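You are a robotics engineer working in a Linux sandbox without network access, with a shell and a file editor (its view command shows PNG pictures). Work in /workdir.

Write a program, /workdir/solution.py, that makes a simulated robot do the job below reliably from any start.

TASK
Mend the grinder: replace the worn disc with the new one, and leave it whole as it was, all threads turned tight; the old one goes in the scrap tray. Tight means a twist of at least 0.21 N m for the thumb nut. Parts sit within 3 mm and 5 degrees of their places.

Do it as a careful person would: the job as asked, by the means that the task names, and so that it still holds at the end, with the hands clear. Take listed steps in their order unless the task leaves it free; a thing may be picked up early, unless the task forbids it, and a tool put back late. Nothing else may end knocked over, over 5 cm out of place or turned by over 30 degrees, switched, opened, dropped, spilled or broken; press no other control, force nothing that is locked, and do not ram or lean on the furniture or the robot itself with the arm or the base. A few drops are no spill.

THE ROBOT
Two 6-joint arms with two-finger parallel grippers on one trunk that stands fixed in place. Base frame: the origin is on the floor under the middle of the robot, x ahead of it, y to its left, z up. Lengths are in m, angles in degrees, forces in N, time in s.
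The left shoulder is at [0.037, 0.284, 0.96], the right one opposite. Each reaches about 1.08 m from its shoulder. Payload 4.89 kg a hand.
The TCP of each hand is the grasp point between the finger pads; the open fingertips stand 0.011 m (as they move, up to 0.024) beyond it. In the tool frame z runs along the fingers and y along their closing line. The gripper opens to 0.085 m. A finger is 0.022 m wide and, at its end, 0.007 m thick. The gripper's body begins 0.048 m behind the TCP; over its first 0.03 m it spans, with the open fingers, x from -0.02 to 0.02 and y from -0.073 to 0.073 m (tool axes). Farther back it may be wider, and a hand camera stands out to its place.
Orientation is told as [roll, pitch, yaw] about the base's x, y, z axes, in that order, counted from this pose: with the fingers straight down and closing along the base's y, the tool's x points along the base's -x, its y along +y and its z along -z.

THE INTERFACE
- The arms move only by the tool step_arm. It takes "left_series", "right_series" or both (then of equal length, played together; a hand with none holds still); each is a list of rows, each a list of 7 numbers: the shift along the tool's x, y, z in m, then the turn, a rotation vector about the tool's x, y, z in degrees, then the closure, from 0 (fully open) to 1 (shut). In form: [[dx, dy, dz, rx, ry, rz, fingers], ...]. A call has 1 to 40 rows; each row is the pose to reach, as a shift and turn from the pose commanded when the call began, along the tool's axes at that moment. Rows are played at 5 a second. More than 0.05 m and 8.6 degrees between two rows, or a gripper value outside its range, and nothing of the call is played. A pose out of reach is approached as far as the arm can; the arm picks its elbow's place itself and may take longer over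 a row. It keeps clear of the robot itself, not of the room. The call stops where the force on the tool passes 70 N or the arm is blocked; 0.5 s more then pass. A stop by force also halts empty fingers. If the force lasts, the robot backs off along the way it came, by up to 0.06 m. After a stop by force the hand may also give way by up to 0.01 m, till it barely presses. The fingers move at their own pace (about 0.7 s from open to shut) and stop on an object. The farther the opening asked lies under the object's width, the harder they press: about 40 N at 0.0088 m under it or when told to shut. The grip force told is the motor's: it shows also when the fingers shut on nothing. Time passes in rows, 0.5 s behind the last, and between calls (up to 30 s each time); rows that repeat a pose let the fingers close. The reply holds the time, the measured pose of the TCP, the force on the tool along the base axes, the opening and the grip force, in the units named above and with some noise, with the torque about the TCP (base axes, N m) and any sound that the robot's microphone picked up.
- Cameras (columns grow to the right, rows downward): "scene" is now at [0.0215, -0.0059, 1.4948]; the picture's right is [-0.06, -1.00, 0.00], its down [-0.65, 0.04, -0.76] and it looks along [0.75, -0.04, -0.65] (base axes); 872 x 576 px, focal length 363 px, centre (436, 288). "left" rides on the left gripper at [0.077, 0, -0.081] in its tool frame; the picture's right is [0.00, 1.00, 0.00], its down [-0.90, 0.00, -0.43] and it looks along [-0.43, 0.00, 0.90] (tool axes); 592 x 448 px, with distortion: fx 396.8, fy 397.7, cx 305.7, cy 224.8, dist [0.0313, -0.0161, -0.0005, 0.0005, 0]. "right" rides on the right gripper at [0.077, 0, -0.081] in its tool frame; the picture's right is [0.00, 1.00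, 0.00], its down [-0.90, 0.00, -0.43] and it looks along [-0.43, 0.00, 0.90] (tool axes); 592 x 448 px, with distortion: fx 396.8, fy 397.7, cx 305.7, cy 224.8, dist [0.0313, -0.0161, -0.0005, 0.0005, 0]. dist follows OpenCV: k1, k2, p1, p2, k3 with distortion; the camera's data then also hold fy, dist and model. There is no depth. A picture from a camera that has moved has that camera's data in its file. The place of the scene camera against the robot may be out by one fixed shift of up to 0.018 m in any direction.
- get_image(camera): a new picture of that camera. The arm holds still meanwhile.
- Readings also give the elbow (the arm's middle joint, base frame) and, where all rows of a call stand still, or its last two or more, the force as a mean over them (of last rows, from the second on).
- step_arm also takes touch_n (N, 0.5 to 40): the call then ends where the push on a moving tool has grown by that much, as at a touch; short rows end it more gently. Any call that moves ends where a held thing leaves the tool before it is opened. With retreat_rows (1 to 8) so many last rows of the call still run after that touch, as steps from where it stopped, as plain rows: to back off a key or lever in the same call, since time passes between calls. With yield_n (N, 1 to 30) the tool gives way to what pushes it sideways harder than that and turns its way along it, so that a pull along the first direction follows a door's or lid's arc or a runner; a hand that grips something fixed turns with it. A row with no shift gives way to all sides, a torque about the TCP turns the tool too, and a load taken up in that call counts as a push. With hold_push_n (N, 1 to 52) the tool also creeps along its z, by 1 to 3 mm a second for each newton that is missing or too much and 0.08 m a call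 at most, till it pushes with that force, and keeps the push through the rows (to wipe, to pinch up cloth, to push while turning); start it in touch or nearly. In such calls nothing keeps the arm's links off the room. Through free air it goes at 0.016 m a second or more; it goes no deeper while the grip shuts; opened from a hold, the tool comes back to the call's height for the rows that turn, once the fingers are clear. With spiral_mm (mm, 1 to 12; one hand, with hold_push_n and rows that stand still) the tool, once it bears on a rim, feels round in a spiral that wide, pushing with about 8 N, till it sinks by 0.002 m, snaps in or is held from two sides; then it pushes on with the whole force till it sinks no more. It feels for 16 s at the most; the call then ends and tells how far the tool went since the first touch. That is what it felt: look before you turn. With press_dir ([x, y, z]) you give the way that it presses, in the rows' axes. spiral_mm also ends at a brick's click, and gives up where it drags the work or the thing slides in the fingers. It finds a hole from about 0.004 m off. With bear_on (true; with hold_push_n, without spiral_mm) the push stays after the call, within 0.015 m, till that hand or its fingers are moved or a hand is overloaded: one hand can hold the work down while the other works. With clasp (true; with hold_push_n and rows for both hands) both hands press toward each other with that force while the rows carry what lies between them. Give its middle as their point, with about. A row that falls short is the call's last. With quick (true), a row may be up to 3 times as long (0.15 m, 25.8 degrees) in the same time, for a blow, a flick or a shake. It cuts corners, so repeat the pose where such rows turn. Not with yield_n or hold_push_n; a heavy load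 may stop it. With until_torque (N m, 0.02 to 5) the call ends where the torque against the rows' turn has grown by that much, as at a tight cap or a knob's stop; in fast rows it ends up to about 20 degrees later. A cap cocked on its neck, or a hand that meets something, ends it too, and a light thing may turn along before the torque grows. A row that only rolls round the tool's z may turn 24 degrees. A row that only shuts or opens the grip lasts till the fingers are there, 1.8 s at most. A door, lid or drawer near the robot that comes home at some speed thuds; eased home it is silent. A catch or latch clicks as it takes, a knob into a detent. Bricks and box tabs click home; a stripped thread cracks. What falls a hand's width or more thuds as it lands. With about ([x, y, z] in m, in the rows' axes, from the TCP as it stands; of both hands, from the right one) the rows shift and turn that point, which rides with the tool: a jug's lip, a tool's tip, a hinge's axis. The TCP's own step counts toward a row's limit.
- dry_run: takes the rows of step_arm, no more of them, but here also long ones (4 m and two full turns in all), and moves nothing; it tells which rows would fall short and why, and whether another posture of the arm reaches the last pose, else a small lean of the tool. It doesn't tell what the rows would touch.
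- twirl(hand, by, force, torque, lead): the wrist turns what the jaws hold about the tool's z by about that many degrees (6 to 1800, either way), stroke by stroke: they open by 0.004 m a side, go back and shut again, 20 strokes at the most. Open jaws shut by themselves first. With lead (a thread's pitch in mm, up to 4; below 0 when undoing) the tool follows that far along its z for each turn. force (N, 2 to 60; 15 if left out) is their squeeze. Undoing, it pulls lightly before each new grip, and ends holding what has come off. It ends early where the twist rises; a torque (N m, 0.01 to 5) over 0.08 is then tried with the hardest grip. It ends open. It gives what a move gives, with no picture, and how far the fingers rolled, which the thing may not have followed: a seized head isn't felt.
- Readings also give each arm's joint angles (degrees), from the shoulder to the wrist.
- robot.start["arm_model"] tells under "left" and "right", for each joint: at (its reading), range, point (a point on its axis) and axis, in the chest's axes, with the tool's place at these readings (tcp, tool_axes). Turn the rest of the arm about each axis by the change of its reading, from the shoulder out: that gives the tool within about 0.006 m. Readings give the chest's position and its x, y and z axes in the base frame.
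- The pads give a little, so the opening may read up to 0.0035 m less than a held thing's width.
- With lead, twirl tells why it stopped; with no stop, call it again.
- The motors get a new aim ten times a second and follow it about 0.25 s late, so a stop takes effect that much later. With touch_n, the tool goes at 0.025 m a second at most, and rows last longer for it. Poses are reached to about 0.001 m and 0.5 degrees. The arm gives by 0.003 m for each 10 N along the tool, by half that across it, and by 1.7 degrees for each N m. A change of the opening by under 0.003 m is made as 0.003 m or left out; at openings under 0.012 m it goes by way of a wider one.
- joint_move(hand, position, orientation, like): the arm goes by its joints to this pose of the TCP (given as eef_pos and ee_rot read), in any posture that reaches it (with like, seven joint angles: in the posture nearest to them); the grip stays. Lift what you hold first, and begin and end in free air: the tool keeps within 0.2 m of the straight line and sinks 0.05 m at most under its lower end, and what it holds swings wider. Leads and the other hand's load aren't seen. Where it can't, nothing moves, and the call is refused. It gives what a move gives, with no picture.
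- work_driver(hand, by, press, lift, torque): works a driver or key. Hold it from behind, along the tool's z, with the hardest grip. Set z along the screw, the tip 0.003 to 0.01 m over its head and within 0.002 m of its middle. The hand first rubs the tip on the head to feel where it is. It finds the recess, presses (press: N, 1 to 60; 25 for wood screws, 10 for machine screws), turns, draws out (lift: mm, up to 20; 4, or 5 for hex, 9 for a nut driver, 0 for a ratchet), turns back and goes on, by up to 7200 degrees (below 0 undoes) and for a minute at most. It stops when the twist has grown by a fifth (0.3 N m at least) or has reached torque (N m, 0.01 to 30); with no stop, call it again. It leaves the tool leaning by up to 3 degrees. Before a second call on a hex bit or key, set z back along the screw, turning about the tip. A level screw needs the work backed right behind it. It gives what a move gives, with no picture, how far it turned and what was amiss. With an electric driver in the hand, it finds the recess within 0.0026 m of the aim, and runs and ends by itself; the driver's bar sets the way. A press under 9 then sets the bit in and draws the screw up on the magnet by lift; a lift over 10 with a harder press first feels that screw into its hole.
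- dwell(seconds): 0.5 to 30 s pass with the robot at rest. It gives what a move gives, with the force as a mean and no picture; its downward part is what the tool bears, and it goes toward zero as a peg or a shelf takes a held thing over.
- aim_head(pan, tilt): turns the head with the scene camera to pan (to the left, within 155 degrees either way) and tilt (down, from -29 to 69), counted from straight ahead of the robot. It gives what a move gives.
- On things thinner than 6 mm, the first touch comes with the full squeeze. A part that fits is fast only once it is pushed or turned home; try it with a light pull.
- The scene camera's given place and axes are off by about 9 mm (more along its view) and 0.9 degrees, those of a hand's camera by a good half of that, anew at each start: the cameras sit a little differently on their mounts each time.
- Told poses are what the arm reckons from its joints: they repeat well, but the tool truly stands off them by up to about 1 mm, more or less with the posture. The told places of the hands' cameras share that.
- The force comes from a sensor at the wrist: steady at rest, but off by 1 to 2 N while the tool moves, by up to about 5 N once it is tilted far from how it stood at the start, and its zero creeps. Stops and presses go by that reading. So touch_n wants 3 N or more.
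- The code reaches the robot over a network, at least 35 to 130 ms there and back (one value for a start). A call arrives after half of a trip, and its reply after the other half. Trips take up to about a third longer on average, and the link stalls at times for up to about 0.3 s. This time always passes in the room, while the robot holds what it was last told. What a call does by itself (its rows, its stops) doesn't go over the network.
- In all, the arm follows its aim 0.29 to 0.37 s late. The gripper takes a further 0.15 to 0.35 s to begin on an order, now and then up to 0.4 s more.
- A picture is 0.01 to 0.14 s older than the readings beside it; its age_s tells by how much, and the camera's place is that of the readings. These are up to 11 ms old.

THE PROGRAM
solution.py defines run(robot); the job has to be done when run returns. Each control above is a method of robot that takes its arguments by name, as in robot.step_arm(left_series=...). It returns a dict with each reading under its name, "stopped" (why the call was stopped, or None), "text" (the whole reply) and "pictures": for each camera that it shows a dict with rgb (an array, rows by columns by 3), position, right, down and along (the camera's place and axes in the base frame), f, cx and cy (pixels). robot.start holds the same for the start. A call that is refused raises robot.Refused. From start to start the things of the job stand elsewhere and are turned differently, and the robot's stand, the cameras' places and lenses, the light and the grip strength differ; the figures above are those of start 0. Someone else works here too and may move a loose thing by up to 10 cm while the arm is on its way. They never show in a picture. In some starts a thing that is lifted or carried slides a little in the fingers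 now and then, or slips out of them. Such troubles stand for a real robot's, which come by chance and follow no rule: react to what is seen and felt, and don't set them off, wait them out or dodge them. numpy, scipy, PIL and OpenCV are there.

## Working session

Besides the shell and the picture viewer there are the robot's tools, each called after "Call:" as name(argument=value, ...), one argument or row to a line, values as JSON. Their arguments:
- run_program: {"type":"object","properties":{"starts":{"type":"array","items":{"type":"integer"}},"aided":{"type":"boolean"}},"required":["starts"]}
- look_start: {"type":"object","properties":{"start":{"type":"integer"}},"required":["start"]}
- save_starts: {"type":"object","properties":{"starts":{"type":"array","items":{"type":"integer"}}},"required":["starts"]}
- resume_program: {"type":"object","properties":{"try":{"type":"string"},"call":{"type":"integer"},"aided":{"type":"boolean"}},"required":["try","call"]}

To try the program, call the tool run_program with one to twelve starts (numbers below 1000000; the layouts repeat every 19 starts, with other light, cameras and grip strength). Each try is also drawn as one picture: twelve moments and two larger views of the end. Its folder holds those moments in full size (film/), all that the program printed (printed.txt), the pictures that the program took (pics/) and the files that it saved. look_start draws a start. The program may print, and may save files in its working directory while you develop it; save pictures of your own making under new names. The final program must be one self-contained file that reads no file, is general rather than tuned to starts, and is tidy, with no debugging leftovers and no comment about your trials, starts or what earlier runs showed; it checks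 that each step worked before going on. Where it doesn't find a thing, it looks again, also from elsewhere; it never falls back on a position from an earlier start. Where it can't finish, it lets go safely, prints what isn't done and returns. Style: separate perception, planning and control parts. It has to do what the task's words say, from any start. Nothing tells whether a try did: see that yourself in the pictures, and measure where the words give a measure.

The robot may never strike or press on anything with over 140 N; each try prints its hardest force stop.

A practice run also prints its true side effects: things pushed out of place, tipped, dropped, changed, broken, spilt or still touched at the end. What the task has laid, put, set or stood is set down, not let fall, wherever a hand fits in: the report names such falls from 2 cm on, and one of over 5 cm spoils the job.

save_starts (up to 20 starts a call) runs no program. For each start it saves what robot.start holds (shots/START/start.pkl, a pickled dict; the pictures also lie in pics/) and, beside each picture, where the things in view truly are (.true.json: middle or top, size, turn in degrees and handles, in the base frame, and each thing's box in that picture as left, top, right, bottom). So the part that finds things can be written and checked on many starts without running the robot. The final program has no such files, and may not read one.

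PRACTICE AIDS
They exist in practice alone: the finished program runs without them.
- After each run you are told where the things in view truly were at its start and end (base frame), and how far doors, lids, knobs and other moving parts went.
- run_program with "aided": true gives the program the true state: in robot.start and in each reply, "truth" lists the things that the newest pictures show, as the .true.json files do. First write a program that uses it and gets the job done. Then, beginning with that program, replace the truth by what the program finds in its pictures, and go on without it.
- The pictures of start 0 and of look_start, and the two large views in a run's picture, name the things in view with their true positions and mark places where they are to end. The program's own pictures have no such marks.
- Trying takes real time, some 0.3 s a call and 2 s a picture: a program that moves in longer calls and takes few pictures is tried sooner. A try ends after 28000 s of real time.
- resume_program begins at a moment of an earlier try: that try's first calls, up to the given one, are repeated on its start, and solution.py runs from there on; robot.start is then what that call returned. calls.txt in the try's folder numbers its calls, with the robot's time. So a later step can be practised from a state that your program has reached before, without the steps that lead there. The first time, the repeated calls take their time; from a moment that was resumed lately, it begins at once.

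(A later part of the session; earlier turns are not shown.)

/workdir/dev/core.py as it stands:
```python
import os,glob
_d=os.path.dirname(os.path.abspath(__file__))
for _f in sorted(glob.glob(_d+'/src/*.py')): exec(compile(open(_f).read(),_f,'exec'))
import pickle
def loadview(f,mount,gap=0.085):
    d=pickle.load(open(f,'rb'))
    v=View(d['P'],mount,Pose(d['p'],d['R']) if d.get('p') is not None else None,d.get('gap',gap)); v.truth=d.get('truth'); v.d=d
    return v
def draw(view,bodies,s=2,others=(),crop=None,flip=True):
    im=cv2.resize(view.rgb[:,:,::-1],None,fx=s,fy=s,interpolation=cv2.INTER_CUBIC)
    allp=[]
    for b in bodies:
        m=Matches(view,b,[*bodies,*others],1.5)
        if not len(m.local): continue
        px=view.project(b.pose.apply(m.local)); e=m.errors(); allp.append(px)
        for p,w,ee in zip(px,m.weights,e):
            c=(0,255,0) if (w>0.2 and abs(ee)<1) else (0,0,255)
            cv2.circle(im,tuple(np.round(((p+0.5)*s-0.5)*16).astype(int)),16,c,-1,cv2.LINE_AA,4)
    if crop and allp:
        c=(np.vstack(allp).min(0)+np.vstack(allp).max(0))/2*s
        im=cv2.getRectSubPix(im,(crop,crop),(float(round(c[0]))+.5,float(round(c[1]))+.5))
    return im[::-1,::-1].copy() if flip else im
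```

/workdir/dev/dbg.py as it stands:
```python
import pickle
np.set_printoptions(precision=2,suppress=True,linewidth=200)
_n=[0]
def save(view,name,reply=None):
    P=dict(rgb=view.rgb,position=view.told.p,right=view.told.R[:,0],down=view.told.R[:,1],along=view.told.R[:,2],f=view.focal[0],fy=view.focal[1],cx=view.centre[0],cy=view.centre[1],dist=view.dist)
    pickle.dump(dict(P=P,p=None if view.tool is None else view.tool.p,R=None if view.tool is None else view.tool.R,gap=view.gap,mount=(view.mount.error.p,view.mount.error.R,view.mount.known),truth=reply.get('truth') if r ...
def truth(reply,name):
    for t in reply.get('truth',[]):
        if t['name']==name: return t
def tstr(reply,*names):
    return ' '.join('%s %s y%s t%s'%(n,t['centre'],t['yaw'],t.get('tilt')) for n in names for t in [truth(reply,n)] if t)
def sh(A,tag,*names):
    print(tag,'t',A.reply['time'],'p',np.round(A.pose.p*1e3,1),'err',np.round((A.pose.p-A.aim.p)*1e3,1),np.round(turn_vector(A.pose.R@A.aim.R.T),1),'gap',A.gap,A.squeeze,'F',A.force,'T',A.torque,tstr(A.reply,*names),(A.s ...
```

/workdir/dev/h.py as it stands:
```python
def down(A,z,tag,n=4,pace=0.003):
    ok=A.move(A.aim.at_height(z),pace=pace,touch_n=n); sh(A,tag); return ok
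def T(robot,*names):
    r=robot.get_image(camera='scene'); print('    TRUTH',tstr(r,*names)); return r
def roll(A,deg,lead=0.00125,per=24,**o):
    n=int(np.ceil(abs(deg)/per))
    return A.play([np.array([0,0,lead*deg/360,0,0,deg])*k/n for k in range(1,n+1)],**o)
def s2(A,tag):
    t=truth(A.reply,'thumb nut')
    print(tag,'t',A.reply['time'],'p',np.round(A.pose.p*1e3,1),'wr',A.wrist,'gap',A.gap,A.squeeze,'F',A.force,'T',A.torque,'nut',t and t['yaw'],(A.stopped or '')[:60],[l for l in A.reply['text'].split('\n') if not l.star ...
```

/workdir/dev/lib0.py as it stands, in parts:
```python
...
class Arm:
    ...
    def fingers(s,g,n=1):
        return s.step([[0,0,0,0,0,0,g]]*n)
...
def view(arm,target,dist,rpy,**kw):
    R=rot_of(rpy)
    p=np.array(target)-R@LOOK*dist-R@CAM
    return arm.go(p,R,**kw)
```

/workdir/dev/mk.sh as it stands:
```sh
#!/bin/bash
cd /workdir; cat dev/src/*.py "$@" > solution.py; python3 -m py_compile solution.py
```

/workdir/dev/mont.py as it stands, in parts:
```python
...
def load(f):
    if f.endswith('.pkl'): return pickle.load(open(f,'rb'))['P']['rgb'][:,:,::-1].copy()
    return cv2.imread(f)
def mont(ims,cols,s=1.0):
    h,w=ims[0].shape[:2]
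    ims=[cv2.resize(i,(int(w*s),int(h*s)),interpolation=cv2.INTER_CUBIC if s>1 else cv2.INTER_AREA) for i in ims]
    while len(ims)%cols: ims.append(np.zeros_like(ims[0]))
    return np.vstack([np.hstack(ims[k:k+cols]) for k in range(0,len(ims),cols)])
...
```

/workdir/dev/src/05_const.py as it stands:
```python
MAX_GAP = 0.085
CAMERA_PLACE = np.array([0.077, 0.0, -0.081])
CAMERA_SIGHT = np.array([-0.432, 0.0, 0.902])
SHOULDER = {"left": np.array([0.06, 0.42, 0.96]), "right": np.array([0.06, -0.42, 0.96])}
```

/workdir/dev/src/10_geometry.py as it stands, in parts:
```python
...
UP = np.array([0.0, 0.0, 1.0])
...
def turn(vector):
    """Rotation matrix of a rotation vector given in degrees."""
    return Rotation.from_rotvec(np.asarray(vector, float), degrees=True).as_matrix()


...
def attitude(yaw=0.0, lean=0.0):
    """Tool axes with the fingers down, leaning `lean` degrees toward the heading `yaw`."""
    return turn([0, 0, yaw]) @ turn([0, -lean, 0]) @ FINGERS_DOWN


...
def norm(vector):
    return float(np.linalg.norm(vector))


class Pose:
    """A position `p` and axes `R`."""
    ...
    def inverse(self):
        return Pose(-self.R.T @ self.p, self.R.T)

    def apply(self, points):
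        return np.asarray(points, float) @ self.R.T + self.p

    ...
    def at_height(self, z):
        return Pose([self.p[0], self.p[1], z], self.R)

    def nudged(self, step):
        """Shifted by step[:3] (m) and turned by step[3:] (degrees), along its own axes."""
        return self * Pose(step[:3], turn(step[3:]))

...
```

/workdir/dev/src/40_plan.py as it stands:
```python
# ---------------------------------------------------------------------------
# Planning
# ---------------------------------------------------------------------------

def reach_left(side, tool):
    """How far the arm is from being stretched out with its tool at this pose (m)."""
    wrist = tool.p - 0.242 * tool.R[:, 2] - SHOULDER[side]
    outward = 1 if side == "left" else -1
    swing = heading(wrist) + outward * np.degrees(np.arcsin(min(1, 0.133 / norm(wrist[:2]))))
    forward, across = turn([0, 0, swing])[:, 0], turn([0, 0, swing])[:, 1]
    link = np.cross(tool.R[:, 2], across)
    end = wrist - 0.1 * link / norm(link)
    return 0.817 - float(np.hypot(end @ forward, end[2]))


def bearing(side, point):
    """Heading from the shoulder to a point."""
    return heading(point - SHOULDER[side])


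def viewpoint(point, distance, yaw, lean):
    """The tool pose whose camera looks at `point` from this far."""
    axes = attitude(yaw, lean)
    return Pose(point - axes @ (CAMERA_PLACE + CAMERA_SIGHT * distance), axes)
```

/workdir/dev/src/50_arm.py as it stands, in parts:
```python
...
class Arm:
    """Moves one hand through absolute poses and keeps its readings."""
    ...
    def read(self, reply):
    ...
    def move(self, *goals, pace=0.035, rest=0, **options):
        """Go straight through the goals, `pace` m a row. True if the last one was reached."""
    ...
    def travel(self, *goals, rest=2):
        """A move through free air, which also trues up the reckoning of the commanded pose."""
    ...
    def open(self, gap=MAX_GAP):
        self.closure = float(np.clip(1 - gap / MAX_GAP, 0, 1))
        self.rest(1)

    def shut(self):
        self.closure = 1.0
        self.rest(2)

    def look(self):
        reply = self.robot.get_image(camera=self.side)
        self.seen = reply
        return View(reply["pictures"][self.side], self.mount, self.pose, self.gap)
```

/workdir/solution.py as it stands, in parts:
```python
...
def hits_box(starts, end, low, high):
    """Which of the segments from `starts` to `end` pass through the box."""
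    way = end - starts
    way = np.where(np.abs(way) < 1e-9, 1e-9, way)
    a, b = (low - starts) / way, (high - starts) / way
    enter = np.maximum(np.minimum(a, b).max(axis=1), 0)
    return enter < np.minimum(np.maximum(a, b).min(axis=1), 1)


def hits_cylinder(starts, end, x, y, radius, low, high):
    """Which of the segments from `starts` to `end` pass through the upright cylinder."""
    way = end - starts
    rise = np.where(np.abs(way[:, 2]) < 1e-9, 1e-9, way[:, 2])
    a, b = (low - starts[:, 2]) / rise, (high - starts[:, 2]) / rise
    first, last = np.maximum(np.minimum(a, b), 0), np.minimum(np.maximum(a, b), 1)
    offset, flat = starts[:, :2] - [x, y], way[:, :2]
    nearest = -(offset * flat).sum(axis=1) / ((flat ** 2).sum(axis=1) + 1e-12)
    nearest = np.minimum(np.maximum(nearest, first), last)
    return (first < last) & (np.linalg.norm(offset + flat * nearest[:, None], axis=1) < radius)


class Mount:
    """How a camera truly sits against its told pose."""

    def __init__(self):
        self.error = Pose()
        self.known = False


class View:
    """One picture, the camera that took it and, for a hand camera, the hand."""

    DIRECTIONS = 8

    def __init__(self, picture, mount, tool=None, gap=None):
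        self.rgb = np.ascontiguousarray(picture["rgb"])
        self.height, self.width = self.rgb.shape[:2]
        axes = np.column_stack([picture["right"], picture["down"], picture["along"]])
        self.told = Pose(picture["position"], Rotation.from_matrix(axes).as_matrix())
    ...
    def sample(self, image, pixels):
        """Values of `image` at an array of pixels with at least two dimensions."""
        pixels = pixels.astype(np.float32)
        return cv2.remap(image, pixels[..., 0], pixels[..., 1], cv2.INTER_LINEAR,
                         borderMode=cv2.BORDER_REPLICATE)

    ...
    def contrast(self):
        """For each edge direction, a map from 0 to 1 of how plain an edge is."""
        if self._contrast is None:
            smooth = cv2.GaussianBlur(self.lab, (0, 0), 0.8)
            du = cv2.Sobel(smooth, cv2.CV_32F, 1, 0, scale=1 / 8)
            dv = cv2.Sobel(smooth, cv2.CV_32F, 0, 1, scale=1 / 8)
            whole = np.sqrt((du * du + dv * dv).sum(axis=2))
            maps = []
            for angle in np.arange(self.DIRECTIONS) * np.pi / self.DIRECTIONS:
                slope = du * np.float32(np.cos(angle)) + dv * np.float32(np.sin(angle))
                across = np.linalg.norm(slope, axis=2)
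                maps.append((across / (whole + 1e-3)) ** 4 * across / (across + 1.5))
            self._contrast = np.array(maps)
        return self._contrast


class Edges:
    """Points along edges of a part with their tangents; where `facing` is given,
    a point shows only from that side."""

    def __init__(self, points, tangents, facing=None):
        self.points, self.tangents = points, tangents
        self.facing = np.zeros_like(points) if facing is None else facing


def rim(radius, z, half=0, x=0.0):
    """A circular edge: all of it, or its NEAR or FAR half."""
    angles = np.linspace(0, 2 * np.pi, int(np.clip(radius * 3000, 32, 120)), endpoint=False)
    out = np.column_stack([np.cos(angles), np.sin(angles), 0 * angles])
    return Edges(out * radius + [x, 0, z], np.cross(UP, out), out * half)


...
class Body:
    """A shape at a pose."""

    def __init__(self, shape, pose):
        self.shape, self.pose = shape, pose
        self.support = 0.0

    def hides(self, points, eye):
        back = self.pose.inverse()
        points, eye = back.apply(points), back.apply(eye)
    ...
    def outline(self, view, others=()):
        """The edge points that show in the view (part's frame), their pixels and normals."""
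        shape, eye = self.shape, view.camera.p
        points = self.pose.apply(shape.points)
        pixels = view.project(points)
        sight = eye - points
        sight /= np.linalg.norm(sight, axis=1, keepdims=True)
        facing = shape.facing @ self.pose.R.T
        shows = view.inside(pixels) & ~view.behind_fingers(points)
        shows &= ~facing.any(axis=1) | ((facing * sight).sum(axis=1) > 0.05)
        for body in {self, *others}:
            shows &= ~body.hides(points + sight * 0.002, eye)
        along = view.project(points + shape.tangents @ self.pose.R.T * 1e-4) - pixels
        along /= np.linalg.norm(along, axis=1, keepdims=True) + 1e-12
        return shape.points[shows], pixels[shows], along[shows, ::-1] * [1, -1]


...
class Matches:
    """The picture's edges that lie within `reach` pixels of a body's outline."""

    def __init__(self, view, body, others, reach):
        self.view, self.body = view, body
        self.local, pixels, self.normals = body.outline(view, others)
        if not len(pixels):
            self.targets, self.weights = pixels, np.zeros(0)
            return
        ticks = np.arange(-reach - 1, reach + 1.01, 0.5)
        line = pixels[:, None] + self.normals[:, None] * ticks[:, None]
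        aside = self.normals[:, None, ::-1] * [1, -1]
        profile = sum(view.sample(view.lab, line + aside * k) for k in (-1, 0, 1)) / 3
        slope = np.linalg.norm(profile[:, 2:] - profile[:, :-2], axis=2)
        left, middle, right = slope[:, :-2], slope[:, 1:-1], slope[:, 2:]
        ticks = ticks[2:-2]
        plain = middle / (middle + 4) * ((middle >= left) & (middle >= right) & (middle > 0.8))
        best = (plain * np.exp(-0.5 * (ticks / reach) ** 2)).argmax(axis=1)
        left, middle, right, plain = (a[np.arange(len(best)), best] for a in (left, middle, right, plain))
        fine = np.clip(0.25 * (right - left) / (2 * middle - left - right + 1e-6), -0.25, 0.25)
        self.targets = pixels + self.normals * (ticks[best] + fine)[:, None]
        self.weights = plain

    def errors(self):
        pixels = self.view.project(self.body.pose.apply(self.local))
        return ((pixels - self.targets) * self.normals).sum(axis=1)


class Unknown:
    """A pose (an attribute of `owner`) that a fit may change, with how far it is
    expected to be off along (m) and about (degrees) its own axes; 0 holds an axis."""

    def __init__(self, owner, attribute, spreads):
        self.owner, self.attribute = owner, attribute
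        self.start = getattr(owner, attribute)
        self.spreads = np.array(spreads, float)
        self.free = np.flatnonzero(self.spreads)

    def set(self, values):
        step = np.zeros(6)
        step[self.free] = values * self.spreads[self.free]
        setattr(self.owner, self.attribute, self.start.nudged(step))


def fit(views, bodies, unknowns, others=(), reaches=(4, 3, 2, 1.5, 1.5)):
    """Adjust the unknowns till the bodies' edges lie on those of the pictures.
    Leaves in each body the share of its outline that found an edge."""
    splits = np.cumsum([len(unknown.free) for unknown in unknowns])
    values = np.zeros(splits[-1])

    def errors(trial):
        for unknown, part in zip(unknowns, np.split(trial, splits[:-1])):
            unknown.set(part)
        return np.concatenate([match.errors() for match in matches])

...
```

View /tmp/m2.png

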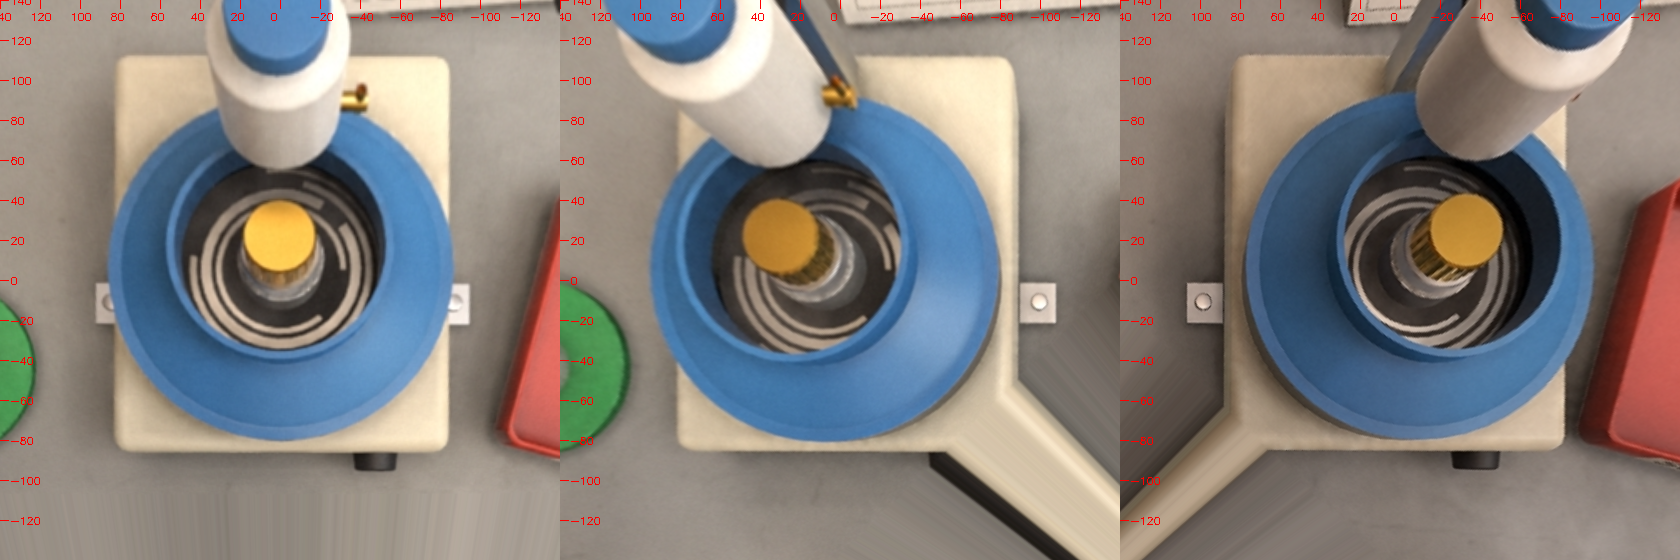

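```bash
cd /workdir; cp -r dev/src dev/src_old; cat > dev/src/20_vision.py <<'EOF'
# ---------------------------------------------------------------------------
# Perception: cameras
# ---------------------------------------------------------------------------

def hits_box(starts, end, low, high):
    """Which of the segments from `starts` to `end` pass through the box."""
    way = end - starts
    way = np.where(np.abs(way) < 1e-9, 1e-9, way)
    a, b = (low - starts) / way, (high - starts) / way
    enter = np.maximum(np.minimum(a, b).max(axis=1), 0)
    return enter < np.minimum(np.maximum(a, b).min(axis=1), 1)


def hits_cylinder(starts, end, x, y, radius, low, high):
    """Which of the segments from `starts` to `end` pass through the upright cylinder."""
    way = end - starts
    rise = np.where(np.abs(way[:, 2]) < 1e-9, 1e-9, way[:, 2])
    a, b = (low - starts[:, 2]) / rise, (high - starts[:, 2]) / rise
    first, last = np.maximum(np.minimum(a, b), 0), np.minimum(np.maximum(a, b), 1)
    offset, flat = starts[:, :2] - [x, y], way[:, :2]
    nearest = -(offset * flat).sum(axis=1) / ((flat ** 2).sum(axis=1) + 1e-12)
    nearest = np.minimum(np.maximum(nearest, first), last)
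    return (first < last) & (np.linalg.norm(offset + flat * nearest[:, None], axis=1) < radius)


class Mount:
    """How a camera truly sits against its told pose."""

    def __init__(self):
        self.error = Pose()
        self.known = False


class View:
    """One picture, the camera that took it and, for a hand camera, the hand."""

    DIRECTIONS = 8

    def __init__(self, picture, mount, tool=None, gap=None):
        self.rgb = np.ascontiguousarray(picture["rgb"])
        self.height, self.width = self.rgb.shape[:2]
        axes = np.column_stack([picture["right"], picture["down"], picture["along"]])
        self.told = Pose(picture["position"], Rotation.from_matrix(axes).as_matrix())
        if tool is not None:
            tool = Pose(tool.p, self.told.R @ HAND_CAMERA.R.T)
            self.told = tool * HAND_CAMERA
        self.focal = np.array([picture["f"], picture.get("fy", picture["f"])], float)
        self.centre = np.array([picture["cx"], picture["cy"]], float)
        self.dist = np.array(picture.get("dist", np.zeros(5)), float)
        self.mount, self.tool, self.gap = mount, tool, gap
        scaled = self.rgb.astype(np.float32) / 255
        self.lab = cv2.GaussianBlur(cv2.cvtColor(scaled, cv2.COLOR_RGB2Lab), (0, 0), 0.7)

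    @property
    def camera(self):
        return self.told * self.mount.error

    def project(self, points):
        camera = self.camera
        local = (np.asarray(points) - camera.p) @ camera.R
        depth = np.maximum(local[..., 2], 1e-3)
        x, y = np.clip(local[..., 0] / depth, -2, 2), np.clip(local[..., 1] / depth, -2, 2)
        k1, k2, p1, p2, k3 = self.dist
        r2 = x * x + y * y
        gain = 1 + r2 * (k1 + r2 * (k2 + r2 * k3))
        u = x * gain + 2 * p1 * x * y + p2 * (r2 + 2 * x * x)
        v = y * gain + 2 * p2 * x * y + p1 * (r2 + 2 * y * y)
        return np.stack([u, v], axis=-1) * self.focal + self.centre

    def pixel_size(self, point):
        return norm(point - self.camera.p) / self.focal[0]

    def inside(self, pixels, margin=3):
        u, v = pixels[..., 0], pixels[..., 1]
        return (u > margin) & (v > margin) & (u < self.width - 1 - margin) & (v < self.height - 1 - margin)

    def cells(self, pixels):
        """Row and column indices of pixels."""
        return (np.clip(pixels[..., 1] + 0.5, 0, self.height - 1).astype(int),
                np.clip(pixels[..., 0] + 0.5, 0, self.width - 1).astype(int))

    def sample(self, image, pixels):
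        """Values of `image` at an array of pixels with at least two dimensions."""
        pixels = pixels.astype(np.float32)
        return cv2.remap(image, pixels[..., 0], pixels[..., 1], cv2.INTER_LINEAR,
                         borderMode=cv2.BORDER_REPLICATE)

    def behind_fingers(self, points):
        hidden = np.zeros(len(points), bool)
        if self.tool is None:
            return hidden
        back = self.tool.inverse()
        points, eye = back.apply(points), back.apply(self.camera.p)
        slack = 0.001 if self.mount.known else 0.006
        inner, tip = self.gap / 2, finger_tip(self.gap)
        boxes = [((-0.011, inner + 0.001, -0.1), (0.011, inner + 0.008, tip)),
                 ((-0.008, inner + 0.001, -0.1), (0.008, inner + 0.017, tip - 0.004)),
                 ((-0.018, max(inner - 0.01, 0), -0.1), (0.018, 0.075, tip - 0.04))]
        for low, high in boxes:
            for mirror in ([1, 1, 1], [1, -1, 1]):
                hidden |= hits_box(points * mirror, eye * mirror,
                                   np.array(low) - slack, np.array(high) + slack)
        return hidden

    @cached_property
    def unhidden(self):
        """The pixels that show the room rather than the fingers."""
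        rows, columns = np.mgrid[2:self.height:4, 2:self.width:4]
        flat = (np.column_stack([columns.ravel(), rows.ravel()]) - self.centre) / self.focal
        far = self.camera.apply(np.column_stack([flat, np.ones(len(flat))]))
        hidden = self.behind_fingers(far).reshape(rows.shape).astype(np.uint8)
        return cv2.resize(hidden, (self.width, self.height), interpolation=cv2.INTER_NEAREST) == 0

    def tint(self, hue):
        """A map from 0 to 1 of how plainly each pixel has this hue."""
        a, b = self.lab[..., 1], self.lab[..., 2]
        along = a * np.cos(np.radians(hue)) + b * np.sin(np.radians(hue))
        aside = b * np.cos(np.radians(hue)) - a * np.sin(np.radians(hue))
        return np.clip((along - np.abs(aside) - 7) / 7, 0, 1)

    @cached_property
    def contrast(self):
        """For each edge direction, a map from 0 to 1 of how plain an edge is."""
        smooth = cv2.GaussianBlur(self.lab, (0, 0), 0.8)
        du = cv2.Sobel(smooth, cv2.CV_32F, 1, 0, scale=1 / 8)
        dv = cv2.Sobel(smooth, cv2.CV_32F, 0, 1, scale=1 / 8)
        whole = np.sqrt((du * du + dv * dv).sum(axis=2))
        maps = []
        for angle in np.arange(self.DIRECTIONS) * np.pi / self.DIRECTIONS:
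            slope = du * np.float32(np.cos(angle)) + dv * np.float32(np.sin(angle))
            across = np.linalg.norm(slope, axis=2)
            maps.append((across / (whole + 1e-3)) ** 4 * across / (across + 1.5))
        return np.array(maps)


# ---------------------------------------------------------------------------
# Perception: edge models, and how they are found and fitted in pictures
# ---------------------------------------------------------------------------

NEAR, FAR = 1, -1


class Edges:
    """Points along edges of a part with their tangents; where `facing` is given,
    a point shows only from that side."""

    def __init__(self, points, tangents, facing=None):
        self.points, self.tangents = points, tangents
        self.facing = np.zeros_like(points) if facing is None else facing


def rim(radius, z, half=0, x=0.0):
    """A circular edge: all of it, or its NEAR or FAR half."""
    angles = np.linspace(0, 2 * np.pi, int(np.clip(radius * 3000, 32, 120)), endpoint=False)
    out = np.column_stack([np.cos(angles), np.sin(angles), 0 * angles])
    return Edges(out * radius + [x, 0, z], np.cross(UP, out), out * half)


def square(side, z, half=0, x=0.0):
    """A square edge without its corners."""
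    along = np.linspace(-0.38, 0.38, int(np.clip(side * 400, 6, 20)))[:, None] * side
    outs = np.array([(1, 0, 0), (0, 1, 0), (-1, 0, 0), (0, -1, 0)], float)
    points = [out * side / 2 + along * np.cross(UP, out) + [x, 0, z] for out in outs]
    outs = np.repeat(outs, len(along), axis=0)
    return Edges(np.vstack(points), np.cross(UP, outs), outs * half)


class Shape:
    """Model of a thing. `solids` are cylinders (x, y, radius, low, high) that hide what is behind;
    `blocks` are rounded boxes (x, y, half length, half width, radius, top) to keep clear of;
    `paint` is a hue with points that show it; `period` is the turn after which the thing
    looks the same (0: round)."""

    def __init__(self, edges, solids=(), blocks=(), paint=None, period=0):
        self.points = np.vstack([edge.points for edge in edges])
        self.tangents = np.vstack([edge.tangents for edge in edges])
        self.facing = np.vstack([edge.facing for edge in edges])
        self.solids, self.blocks, self.paint, self.period = solids, blocks, paint, period


class Body:
    """A shape at a pose."""

    def __init__(self, shape, pose):
        self.shape, self.pose = shape, pose
        self.support = 0.0

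    def hides(self, points, eye):
        back = self.pose.inverse()
        points, eye = back.apply(points), back.apply(eye)
        hidden = np.zeros(len(points), bool)
        for solid in self.shape.solids:
            hidden |= hits_cylinder(points, eye, *solid)
        return hidden

    def outline(self, view, others=()):
        """The edge points that show in the view (part's frame), their pixels and normals."""
        shape, eye = self.shape, view.camera.p
        points = self.pose.apply(shape.points)
        pixels = view.project(points)
        sight = eye - points
        sight /= np.linalg.norm(sight, axis=1, keepdims=True)
        facing = shape.facing @ self.pose.R.T
        shows = view.inside(pixels) & ~view.behind_fingers(points)
        shows &= ~facing.any(axis=1) | ((facing * sight).sum(axis=1) > 0.05)
        for body in (self, *others):
            shows &= ~body.hides(points + sight * 0.002, eye)
        along = view.project(points + shape.tangents @ self.pose.R.T * 1e-4) - pixels
        along /= np.linalg.norm(along, axis=1, keepdims=True) + 1e-12
        return shape.points[shows], pixels[shows], along[shows, ::-1] * [1, -1]


def edge_scores(view, shape, axes, places):
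    """How plainly the shape's edges show in the view, for each of the places."""
    keep = np.linspace(0, len(shape.points) - 1, min(len(shape.points), 90)).astype(int)
    offsets, tangents, facing = (a[keep] @ axes.T for a in (shape.points, shape.tangents, shape.facing))
    scores = []
    for some in np.array_split(places, len(places) // 1500 + 1):
        points = offsets + some[:, None]
        pixels = view.project(points)
        along = view.project(points + tangents * 1e-4) - pixels
        angles = np.arctan2(-along[..., 0], along[..., 1])
        layers = np.round(angles / np.pi * View.DIRECTIONS).astype(int) % View.DIRECTIONS
        rows, columns = view.cells(pixels)
        due = (facing * (view.camera.p - points)).sum(axis=2) >= 0
        shown = due & view.inside(pixels) & view.unhidden[rows, columns]
        plain = (view.contrast[layers, rows, columns] * shown).sum(axis=1)
        scores.append(plain / np.maximum(shown.sum(axis=1), 0.7 * due.sum(axis=1)))
    return np.concatenate(scores)


def paint_shares(view, shape, axes, places):
    """How much of the shape's painted surface shows its hue, for each of the places."""
    hue, points = shape.paint
    pixels = view.project(points @ axes.T + places[:, None])
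    rows, columns = view.cells(pixels)
    shown = view.inside(pixels) & view.unhidden[rows, columns]
    return (view.tint(hue)[rows, columns] * shown).sum(axis=1) / np.maximum(shown.sum(axis=1), len(points) / 2)


def search(view, body, span, rises=(0.0,), allowed=None):
    """Slide and turn the body over a level grid to where it shows best; returns that score."""
    shape, start = body.shape, body.pose
    step = 1.5 * view.pixel_size(start.p)
    ticks = np.arange(-np.ceil(span / step), np.ceil(span / step) + 1) * step
    places = start.p + np.stack(np.meshgrid(ticks, ticks, rises), axis=-1).reshape(-1, 3)
    places = places[view.inside(view.project(places), margin=-20)]
    if allowed is not None:
        places = places[allowed(places)]
    if shape.paint is not None and len(places):
        shares = paint_shares(view, shape, start.R, places)
        places = places[shares > max(0.35, shares.max() - 0.35)]
    if not len(places):
        return 0.0
    notch = np.degrees(step / np.linalg.norm(shape.points[:, :2], axis=1).max()) * 1.5
    best = 0.0
    for angle in np.arange(-shape.period / 2, shape.period / 2, notch) if shape.period else [0.0]:
        axes = turn([0, 0, angle]) @ start.R
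        scores = edge_scores(view, shape, axes, places)
        if scores.max() > best:
            best, body.pose = float(scores.max()), Pose(places[scores.argmax()], axes)
    return best


class Matches:
    """The picture's edges that lie within `reach` pixels of a body's outline."""

    def __init__(self, view, body, others, reach):
        self.view, self.body = view, body
        self.local, pixels, self.normals = body.outline(view, [b for b in others if b is not body])
        if not len(pixels):
            self.targets, self.weights = pixels, np.zeros(0)
            return
        ticks = np.arange(-reach - 1, reach + 1.01, 0.5)
        line = pixels[:, None] + self.normals[:, None] * ticks[:, None]
        aside = self.normals[:, None, ::-1] * [1, -1]
        profile = sum(view.sample(view.lab, line + aside * k) for k in (-1, 0, 1)) / 3
        slope = np.linalg.norm(profile[:, 2:] - profile[:, :-2], axis=2)
        left, middle, right = slope[:, :-2], slope[:, 1:-1], slope[:, 2:]
        ticks = ticks[2:-2]
        plain = middle / (middle + 4) * ((middle >= left) & (middle >= right) & (middle > 0.8))
        best = (plain * np.exp(-0.5 * (ticks / reach) ** 2)).argmax(axis=1)
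        left, middle, right, plain = (a[np.arange(len(best)), best] for a in (left, middle, right, plain))
        fine = np.clip(0.25 * (right - left) / (2 * middle - left - right + 1e-6), -0.25, 0.25)
        self.targets = pixels + self.normals * (ticks[best] + fine)[:, None]
        self.weights = plain

    def errors(self):
        pixels = self.view.project(self.body.pose.apply(self.local))
        return ((pixels - self.targets) * self.normals).sum(axis=1)


class Unknown:
    """A pose (an attribute of `owner`) that a fit may change, with how far it is
    expected to be off along (m) and about (degrees) its own axes; 0 holds an axis."""

    def __init__(self, owner, spreads, attribute="pose"):
        self.owner, self.attribute = owner, attribute
        self.start = getattr(owner, attribute)
        self.spreads = np.array(spreads, float)
        self.free = np.flatnonzero(self.spreads)

    def set(self, values):
        step = np.zeros(6)
        step[self.free] = values * self.spreads[self.free]
        setattr(self.owner, self.attribute, self.start.nudged(step))


def fit(views, bodies, unknowns, others=(), reaches=(4, 3, 2, 1.5, 1.5)):
    """Adjust the unknowns till the bodies' edges lie on those of the pictures.
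    Leaves in each body the share of its outline that found an edge."""
    splits = np.cumsum([len(unknown.free) for unknown in unknowns])
    values = np.zeros(splits[-1])

    def errors(trial):
        for unknown, part in zip(unknowns, np.split(trial, splits[:-1])):
            unknown.set(part)
        return np.concatenate([match.errors() for match in matches])

    for reach in reaches:
        matches = [Matches(view, body, [*bodies, *others], reach) for view in views for body in bodies]
        plain = np.concatenate([match.weights for match in matches])
        base = errors(values)
        slopes = np.column_stack([(errors(values + step) - base) / 1e-3
                                  for step in np.eye(len(values)) * 1e-3])
        change = np.zeros(len(values))
        for _ in range(6):
            weights = plain / (1 + ((base + slopes @ change) / (0.35 * reach)) ** 2) ** 2
            weighted = slopes.T * weights
            change = -np.linalg.solve(weighted @ slopes + np.eye(len(values)), weighted @ base + values)
        values = values + change
        errors(values)
    for body in bodies:
        found = np.concatenate([(match.weights > 0.2) & (np.abs(match.errors()) < 1.0)
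                                for match in matches if match.body is body])
        body.support = found.sum() / max(len(found), 24)


def detect(view, body, span, others=(), rises=(0.0,), allowed=None, rise_spread=0.0007):
    """Look for a body within `span` of its pose, which stays as it was if the body isn't found."""
    before = body.pose
    if search(view, body, span, rises, allowed) > LEAST_SCORE:
        spreads = [0.005, 0.005, rise_spread, 0, 0, 5 if body.shape.period else 0]
        fit([view], [body], [Unknown(body, spreads)], others, reaches=(3, 2, 1.5, 1.5))
        if body.support > LEAST_SUPPORT:
            return True
    body.pose = before
    return False


EOF
cat > dev/src/00_head.py <<'EOF'
"""Mend the lap grinder: strip it, swap the worn disc for the new one, and build it up again."""

from functools import cached_property

import cv2
import numpy as np
from scipy.spatial.transform import Rotation


EOF
cat > dev/src/15_robot.py <<'EOF'
# ---------------------------------------------------------------------------
# Measures of the robot
# ---------------------------------------------------------------------------

MAX_GAP = 0.085
FINGER_HALF_WIDTH = 0.011
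HAND_CAMERA = Pose([0.077, 0.0, -0.081], turn([-20.0, -20.04, 88.4]))
SHOULDER = {"left": np.array([0.06, 0.42, 0.96]), "right": np.array([0.06, -0.42, 0.96])}
LEAST_SCORE, LEAST_SUPPORT = 0.25, 0.45


def finger_tip(gap):
    """How far the fingertips stand beyond the TCP at this opening."""
    return float(np.interp(gap, [0, 0.02, 0.034, 0.047, 0.06, 0.072, 0.085],
                           [0.0242, 0.0243, 0.0234, 0.0218, 0.0193, 0.016, 0.0113]))


EOF
rm dev/src/05_const.py
sed -i 's/CAMERA_PLACE + CAMERA_SIGHT \* distance/HAND_CAMERA.p + HAND_CAMERA.R[:, 2] * distance/' dev/src/40_plan.py
cat > dev/src/25_shapes.py <<'EOF'
# ---------------------------------------------------------------------------
# Perception: the models of the things. Each has its origin in the middle of its foot;
# the grinder's is on the spindle's flange, with x toward the feeder's post.
# ---------------------------------------------------------------------------

BLUE, GREEN, RED = -92, 144, 35
POST = 0.098
SOCKET = 0.052


def post(radius, top, x=0.0):
    """A round block."""
    return x, 0.0, 0.0, 0.0, radius, top


def disc_shape(paint):
    return Shape([rim(0.05, 0.007), rim(0.05, 0.0, NEAR), rim(0.0195, 0.024), rim(0.0195, 0.007, NEAR),
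                  rim(0.0073, 0.024)],
                 solids=[(0, 0, 0.049, 0, 0.0065), (0, 0, 0.019, 0, 0.0235)],
                 blocks=[post(0.05, 0.007), post(0.02, 0.024)], paint=paint)


WORN_DISC = disc_shape(None)
NEW_DISC = disc_shape((GREEN, rim(0.04, 0.007).points[::8]))
WASHER = Shape([rim(0.0175, 0.009), rim(0.0175, 0.0, NEAR), rim(0.007, 0.009)],
               solids=[(0, 0, 0.017, 0, 0.0085)], blocks=[post(0.0175, 0.009)])
NUT = Shape([rim(0.0143, 0.0178), rim(0.015, 0.0, NEAR)],
            solids=[(0, 0, 0.014, 0, 0.0175)], blocks=[post(0.015, 0.018)])
GUARD = Shape([rim(0.044, 0.04), rim(0.047, 0.04), rim(0.0805, 0.0085)],
              solids=[(0, 0, 0.046, 0.02, 0.0395)],
              blocks=[post(0.0805, 0.01), post(0.066, 0.024), post(0.047, 0.04)],
              paint=(BLUE, rim(0.066, 0.016).points[::8]))
FEEDER = Shape([rim(0.016, 0.061), rim(0.0158, 0.052, NEAR), rim(0.023, 0.0018, NEAR),
                square(0.02, 0.028, x=SOCKET)],
               solids=[(0, 0, 0.022, 0, 0.046), (0, 0, 0.015, 0, 0.0605), (SOCKET, 0, 0.0095, 0, 0.0275)],
               blocks=[post(0.024, 0.061), (0.04, 0, 0.022, 0.01, 0, 0.028), (0, -0.028, 0, 0, 0.007, 0.02)],
               paint=(BLUE, rim(0.009, 0.061).points[::4]), period=360)
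TRAY = Shape([square(0.15, 0.028), square(0.15, 0.0, NEAR)], blocks=[(0, 0, 0.075, 0.075, 0, 0.028)],
             paint=(RED, rim(0.064, 0.016).points[::8]), period=90)

BOWL_EDGES = [rim(0.08, 0.006), rim(0.076, 0.006)]
GRINDER_BLOCKS = [(0.008, 0, 0.107, 0.085, 0, -0.012), post(0.08, 0.006), post(0.006, 0.045),
                  (POST, 0, 0.008, 0.008, 0, 0.084)]
BARE_GRINDER = Shape([*BOWL_EDGES, rim(0.022, 0.0), rim(0.003, 0.045)],
                     solids=[(0, 0, 0.006, 0, 0.03)], blocks=GRINDER_BLOCKS)
OPEN_GRINDER = Shape([*BOWL_EDGES, rim(0.0143, 0.0508)], solids=[(0, 0, 0.014, 0, 0.0505)])


EOF
cat > /tmp/t1.py <<'EOF'
exec(open('dev/core.py').read().replace('__file__','"/workdir/dev/core.py"'))
import time,sys
sys.path.insert(0,'dev'); from mont import mont
MM=pickle.load(open('dev/MM.pkl','rb'))
def M(s,side):
    m=Mount(); m.error=Pose(*MM[(s,side)]); m.known=True; return m
ims=[]
cases=[('009_start0/d0','left',NEW_DISC,(.762,.191,.74),.12),('009_start0/d1','left',NEW_DISC,(.762,.191,.74),.03),('009_start0/d2','left',NEW_DISC,(.763,.191,.867),.01),
('009_start0/d4','left',NUT,(.66,.17,.74),.1),('009_start0/d5','left',WASHER,(.619,.001,.74),.1),('009_start0/d6','left',WASHER,(.619,0,.8755),.01),('010_start0/e0','left',NUT,(.66,.17,.872),.01),
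('013_start0/g0','right',GUARD,(.72,-.415,.74),.12),('013_start0/g1','right',GUARD,(.72,-.415,.878),.01),('013_start0/g3','left',FEEDER,(.669,.34,.74),.1),('013_start0/g4','left',FEEDER,(.669,.34,.74),.1),('013_start0/g8','left',FEEDER,(.669,.34,.929),.005),
('005_start0/c10','right',TRAY,(.774,-.21,.74),.1),('005_start0/c10','right',WORN_DISC,(.773,-.21,.744),.1),('005_start0/c11','right',BARE_GRINDER,(.8,0,.802),.01),('004_start0/b6','right',OPEN_GRINDER,(.8,0,.802),.01),('005_start0/c8','right',WORN_DISC,(.799,.001,.866),.01),('005_start0/c7','right',WORN_DISC,(.8,0,.802),.01)]
for f,side,S,p,span in cases:
    v=loadview('runs/'+f+'.pkl',M(0,side),gap=0.05)
    b=Body(S,Pose(p)); t=time.time()
    if f.endswith('g8'): sc=0; fit([v],[b],[Unknown(b,[.003,.0003,.003,.5,5,.5])],reaches=(12,8,5,3,2,1.5)); ok=1
    else:
        sc=search(v,Body(S,Pose(p)),span); t=time.time(); ok=detect(v,b,span)
    print(f,ok,'score %.2f supp %.2f'%(sc,b.support),np.round((b.pose.p-p)*1e3,1),'yaw %.1f'%b.pose.yaw,'%.1fs'%(time.time()-t))
    n=int(np.ptp(v.project(b.pose.apply(S.points)),axis=0).max()*2+30)
    ims.append(cv2.resize(draw(v,[b],crop=min(n,900)),(330,330),interpolation=cv2.INTER_AREA))
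cv2.imwrite('/tmp/m2.png',mont(ims,6))
EOF
python3 /tmp/t1.py
```

```text
009_start0/d0 True score 0.83 supp 0.79 [ 0.6 -0.6  0.7] yaw 0.0 0.1s
009_start0/d1 True score 0.77 supp 0.54 [ 1.5 -0.3  0.1] yaw 0.0 0.1s
009_start0/d2 True score 0.63 supp 0.46 [ 0.5 -0.8  1. ] yaw 0.0 0.0s
009_start0/d4 True score 0.80 supp 1.00 [ 1.7 -0.2 -0.4] yaw 0.0 1.0s
009_start0/d5 True score 0.65 supp 0.45 [ 0.6 -1.1 -0.1] yaw 0.0 1.0s
009_start0/d6 True score 0.53 supp 0.58 [ 2.1 -1.  -0.3] yaw 0.0 0.0s
010_start0/e0 True score 0.66 supp 1.00 [ 2.9  0.2 -0.2] yaw 0.0 0.0s
013_start0/g0 True score 0.77 supp 1.00 [ 0.5 -0.4  0.7] yaw 0.0 0.1s
013_start0/g1 True score 0.31 supp 0.95 [0.6 0.1 1.5] yaw 0.0 0.0s
013_start0/g3 True score 0.77 supp 0.98 [ 0.3 -0.9  0.4] yaw -0.3 1.7s
013_start0/g4 True score 0.72 supp 0.91 [ 0.3 -0.2  0.3] yaw -0.5 1.5s
013_start0/g8 1 score 0.00 supp 0.64 [-0.9 -0.3  1.5] yaw -0.0 0.0s
005_start0/c10 True score 0.85 supp 1.00 [-0.  -0.5  0.2] yaw -15.3 2.2s
005_start0/c10 True score 0.77 supp 0.78 [ 0.4 -0.9 -0.4] yaw 0.0 0.5s
005_start0/c11 True score 0.61 supp 0.88 [ 0.8 -0.8  0.9] yaw 0.0 0.0s
004_start0/b6 True score 0.63 supp 0.82 [ 0.4 -0.7  0.8] yaw 0.0 0.0s
005_start0/c8 True score 0.48 supp 0.56 [1.4 0.4 0.3] yaw 0.0 0.0s
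005_start0/c7 True score 0.65 supp 0.67 [ 0.8 -0.9  0.6] yaw 0.0 0.0s
```

View /tmp/m2.png

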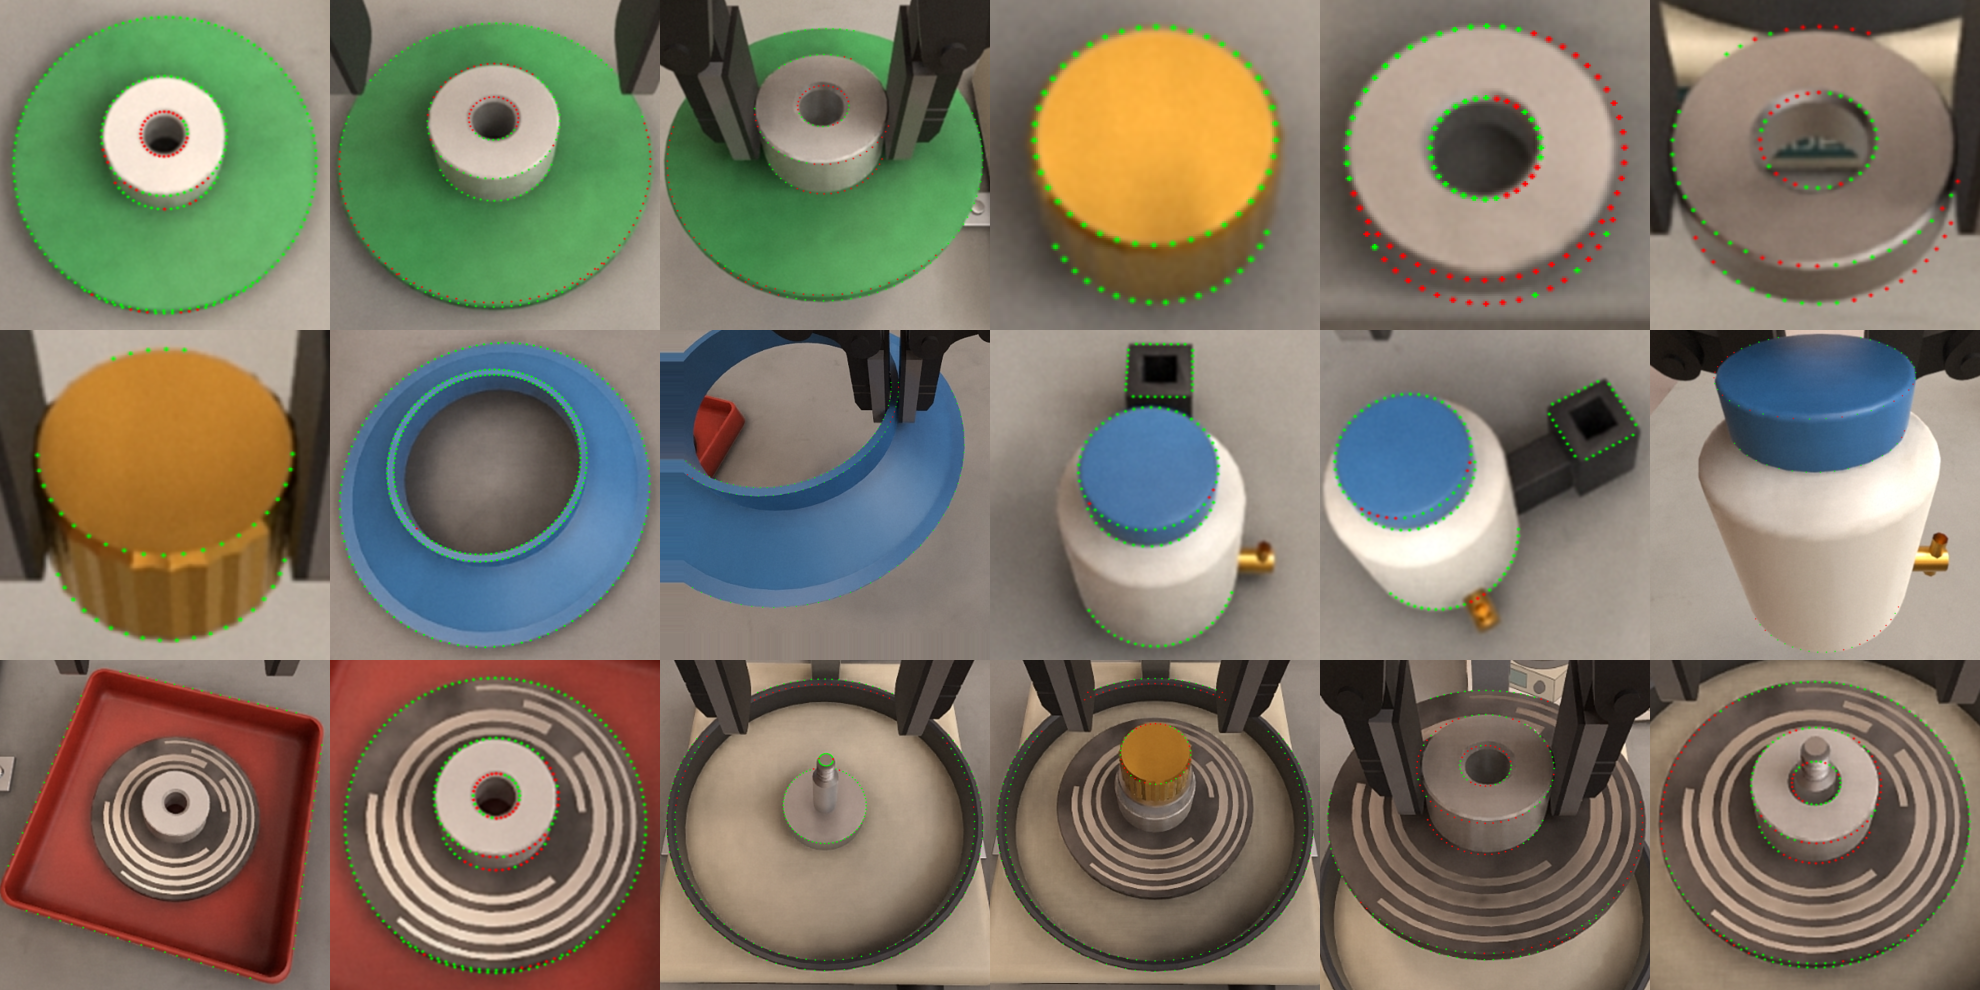

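```bash
cd /workdir; awk '$2>900 && $2<910' runs/009_start0/calls.txt; cat > dev/e12.py <<'EOF'
def around(A,p,tag,h):
    p=np.array(p); k=0
    A.travel(A.aim.at_height(0.97)); A.travel(Pose([p[0],p[1],0.97],attitude()))
    for yaw,lean,d in [(0,0,0),(-70,0,0),(-140,0,0),(-70,0,0.06),(0,0,0.06),(70,0,0),(130,0,0),(70,0,0.03),(0,15,0.02),(0,0,0.12)]:
        if lean: vp=viewpoint(p+[0,0,h],0.15,yaw,lean)
        else: vp=Pose(p+[0,0,h+0.034+d],attitude(yaw))
        if reach_left(A.side,vp)<0.005: continue
        A.travel(vp,rest=3); save(A.look(),'%s%d'%(tag,k),A.seen); k+=1
    A.travel(A.aim.at_height(0.97))
def run(robot):
    L,R=Arm(robot,'left'),Arm(robot,'right')
    L.open(0.06); R.open(0.06)
    around(L,[0.619,0.0,0.74],'washer',0.02)
    around(L,[0.66,0.17,0.74],'nut',0.02)
    around(L,[0.688-0.019,0.34,0.74],'feeder',0.061)
    # disc off the spindle, on to the table
    V=attitude()
    L.travel(Pose([0.8,0,0.97],V)); L.travel(Pose([0.8,0,0.87],V)); L.move(Pose([0.8,0,0.835],V),pace=0.004,touch_n=4); L.shut(); L.move(Pose([0.8,0,0.9],V),pace=0.005,touch_n=15)
    L.travel(Pose([0.82,0.23,0.9],V)); L.travel(Pose([0.82,0.23,0.785],V)); L.move(Pose([0.82,0.23,0.76],V),pace=0.003,touch_n=4); L.open(0.06)
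    around(L,[0.82,0.23,0.74],'disc',0.024)
    around(L,[0.8,0,0.802],'bare',0.05)
    L.travel(Pose([0.42,0.55,1.05],V))
    around(R,[0.773,-0.21,0.744],'worn',0.024)
    around(R,[0.72,-0.415,0.74],'guard',0.05)
EOF
dev/mk.sh dev/dbg.py dev/h.py dev/e12.py
```

```text
214 901.1 s step_arm
215 902.4 s step_arm
216 903.9 s step_arm
217 904.0 s get_image
218 906.1 s step_arm
219 906.2 s get_image
220 907.7 s step_arm
221 909.6 s step_arm
```

Call:
resume_program(
  try="009_start0",
  call=219,
  aided=true,
)

```text
start 0: the program ran to its end; ended at 1180 s after 173 calls; force stops 0; side effects: none; picture: runs/016_start0/film.png
truly, at the start (base frame, m): new disc middle [0.762, 0.191, 0.752], turned 129.0 degrees; clamp washer middle [0.8, 0.0, 0.831], turned -90.0 degrees; splash guard middle [0.8, 0.0, 0.822], turned -90.0 degrees; drip feeder middle [0.865, -0.005, 0.89], turned -90.0 degrees; thumb nut middle [0.8, 0.0, 0.844], turned -90.0 degrees; worn disc middle [0.8, 0.0, 0.814], turned -90.0 degrees; lap scrap top [0.774, -0.21, 0.744], turned -105.0 degrees; scrap tray middle [0.774, -0.21, 0.754], turned -105.0 degrees
truly, at the end (base frame, m): new disc middle [0.821, 0.23, 0.752], turned 124.0 degrees; clamp washer middle [0.619, 0.001, 0.744], turned -90.0 degrees; splash guard middle [0.72, -0.415, 0.76], turned -90.0 degrees; drip feeder middle [0.688, 0.335, 0.771], turned -90.0 degrees; thumb nut middle [0.66, 0.17, 0.749], turned -147.0 degrees; worn disc middle [0.773, -0.21, 0.756], turned -90.0 degrees; lap scrap top [0.774, -0.21, 0.744], turned -105.0 degrees; scrap tray middle [0.774, -0.21, 0.754], turned -105.0 degrees; leaflet middle [1.072, -0.188, 0.873], turned -86.0 degrees
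```

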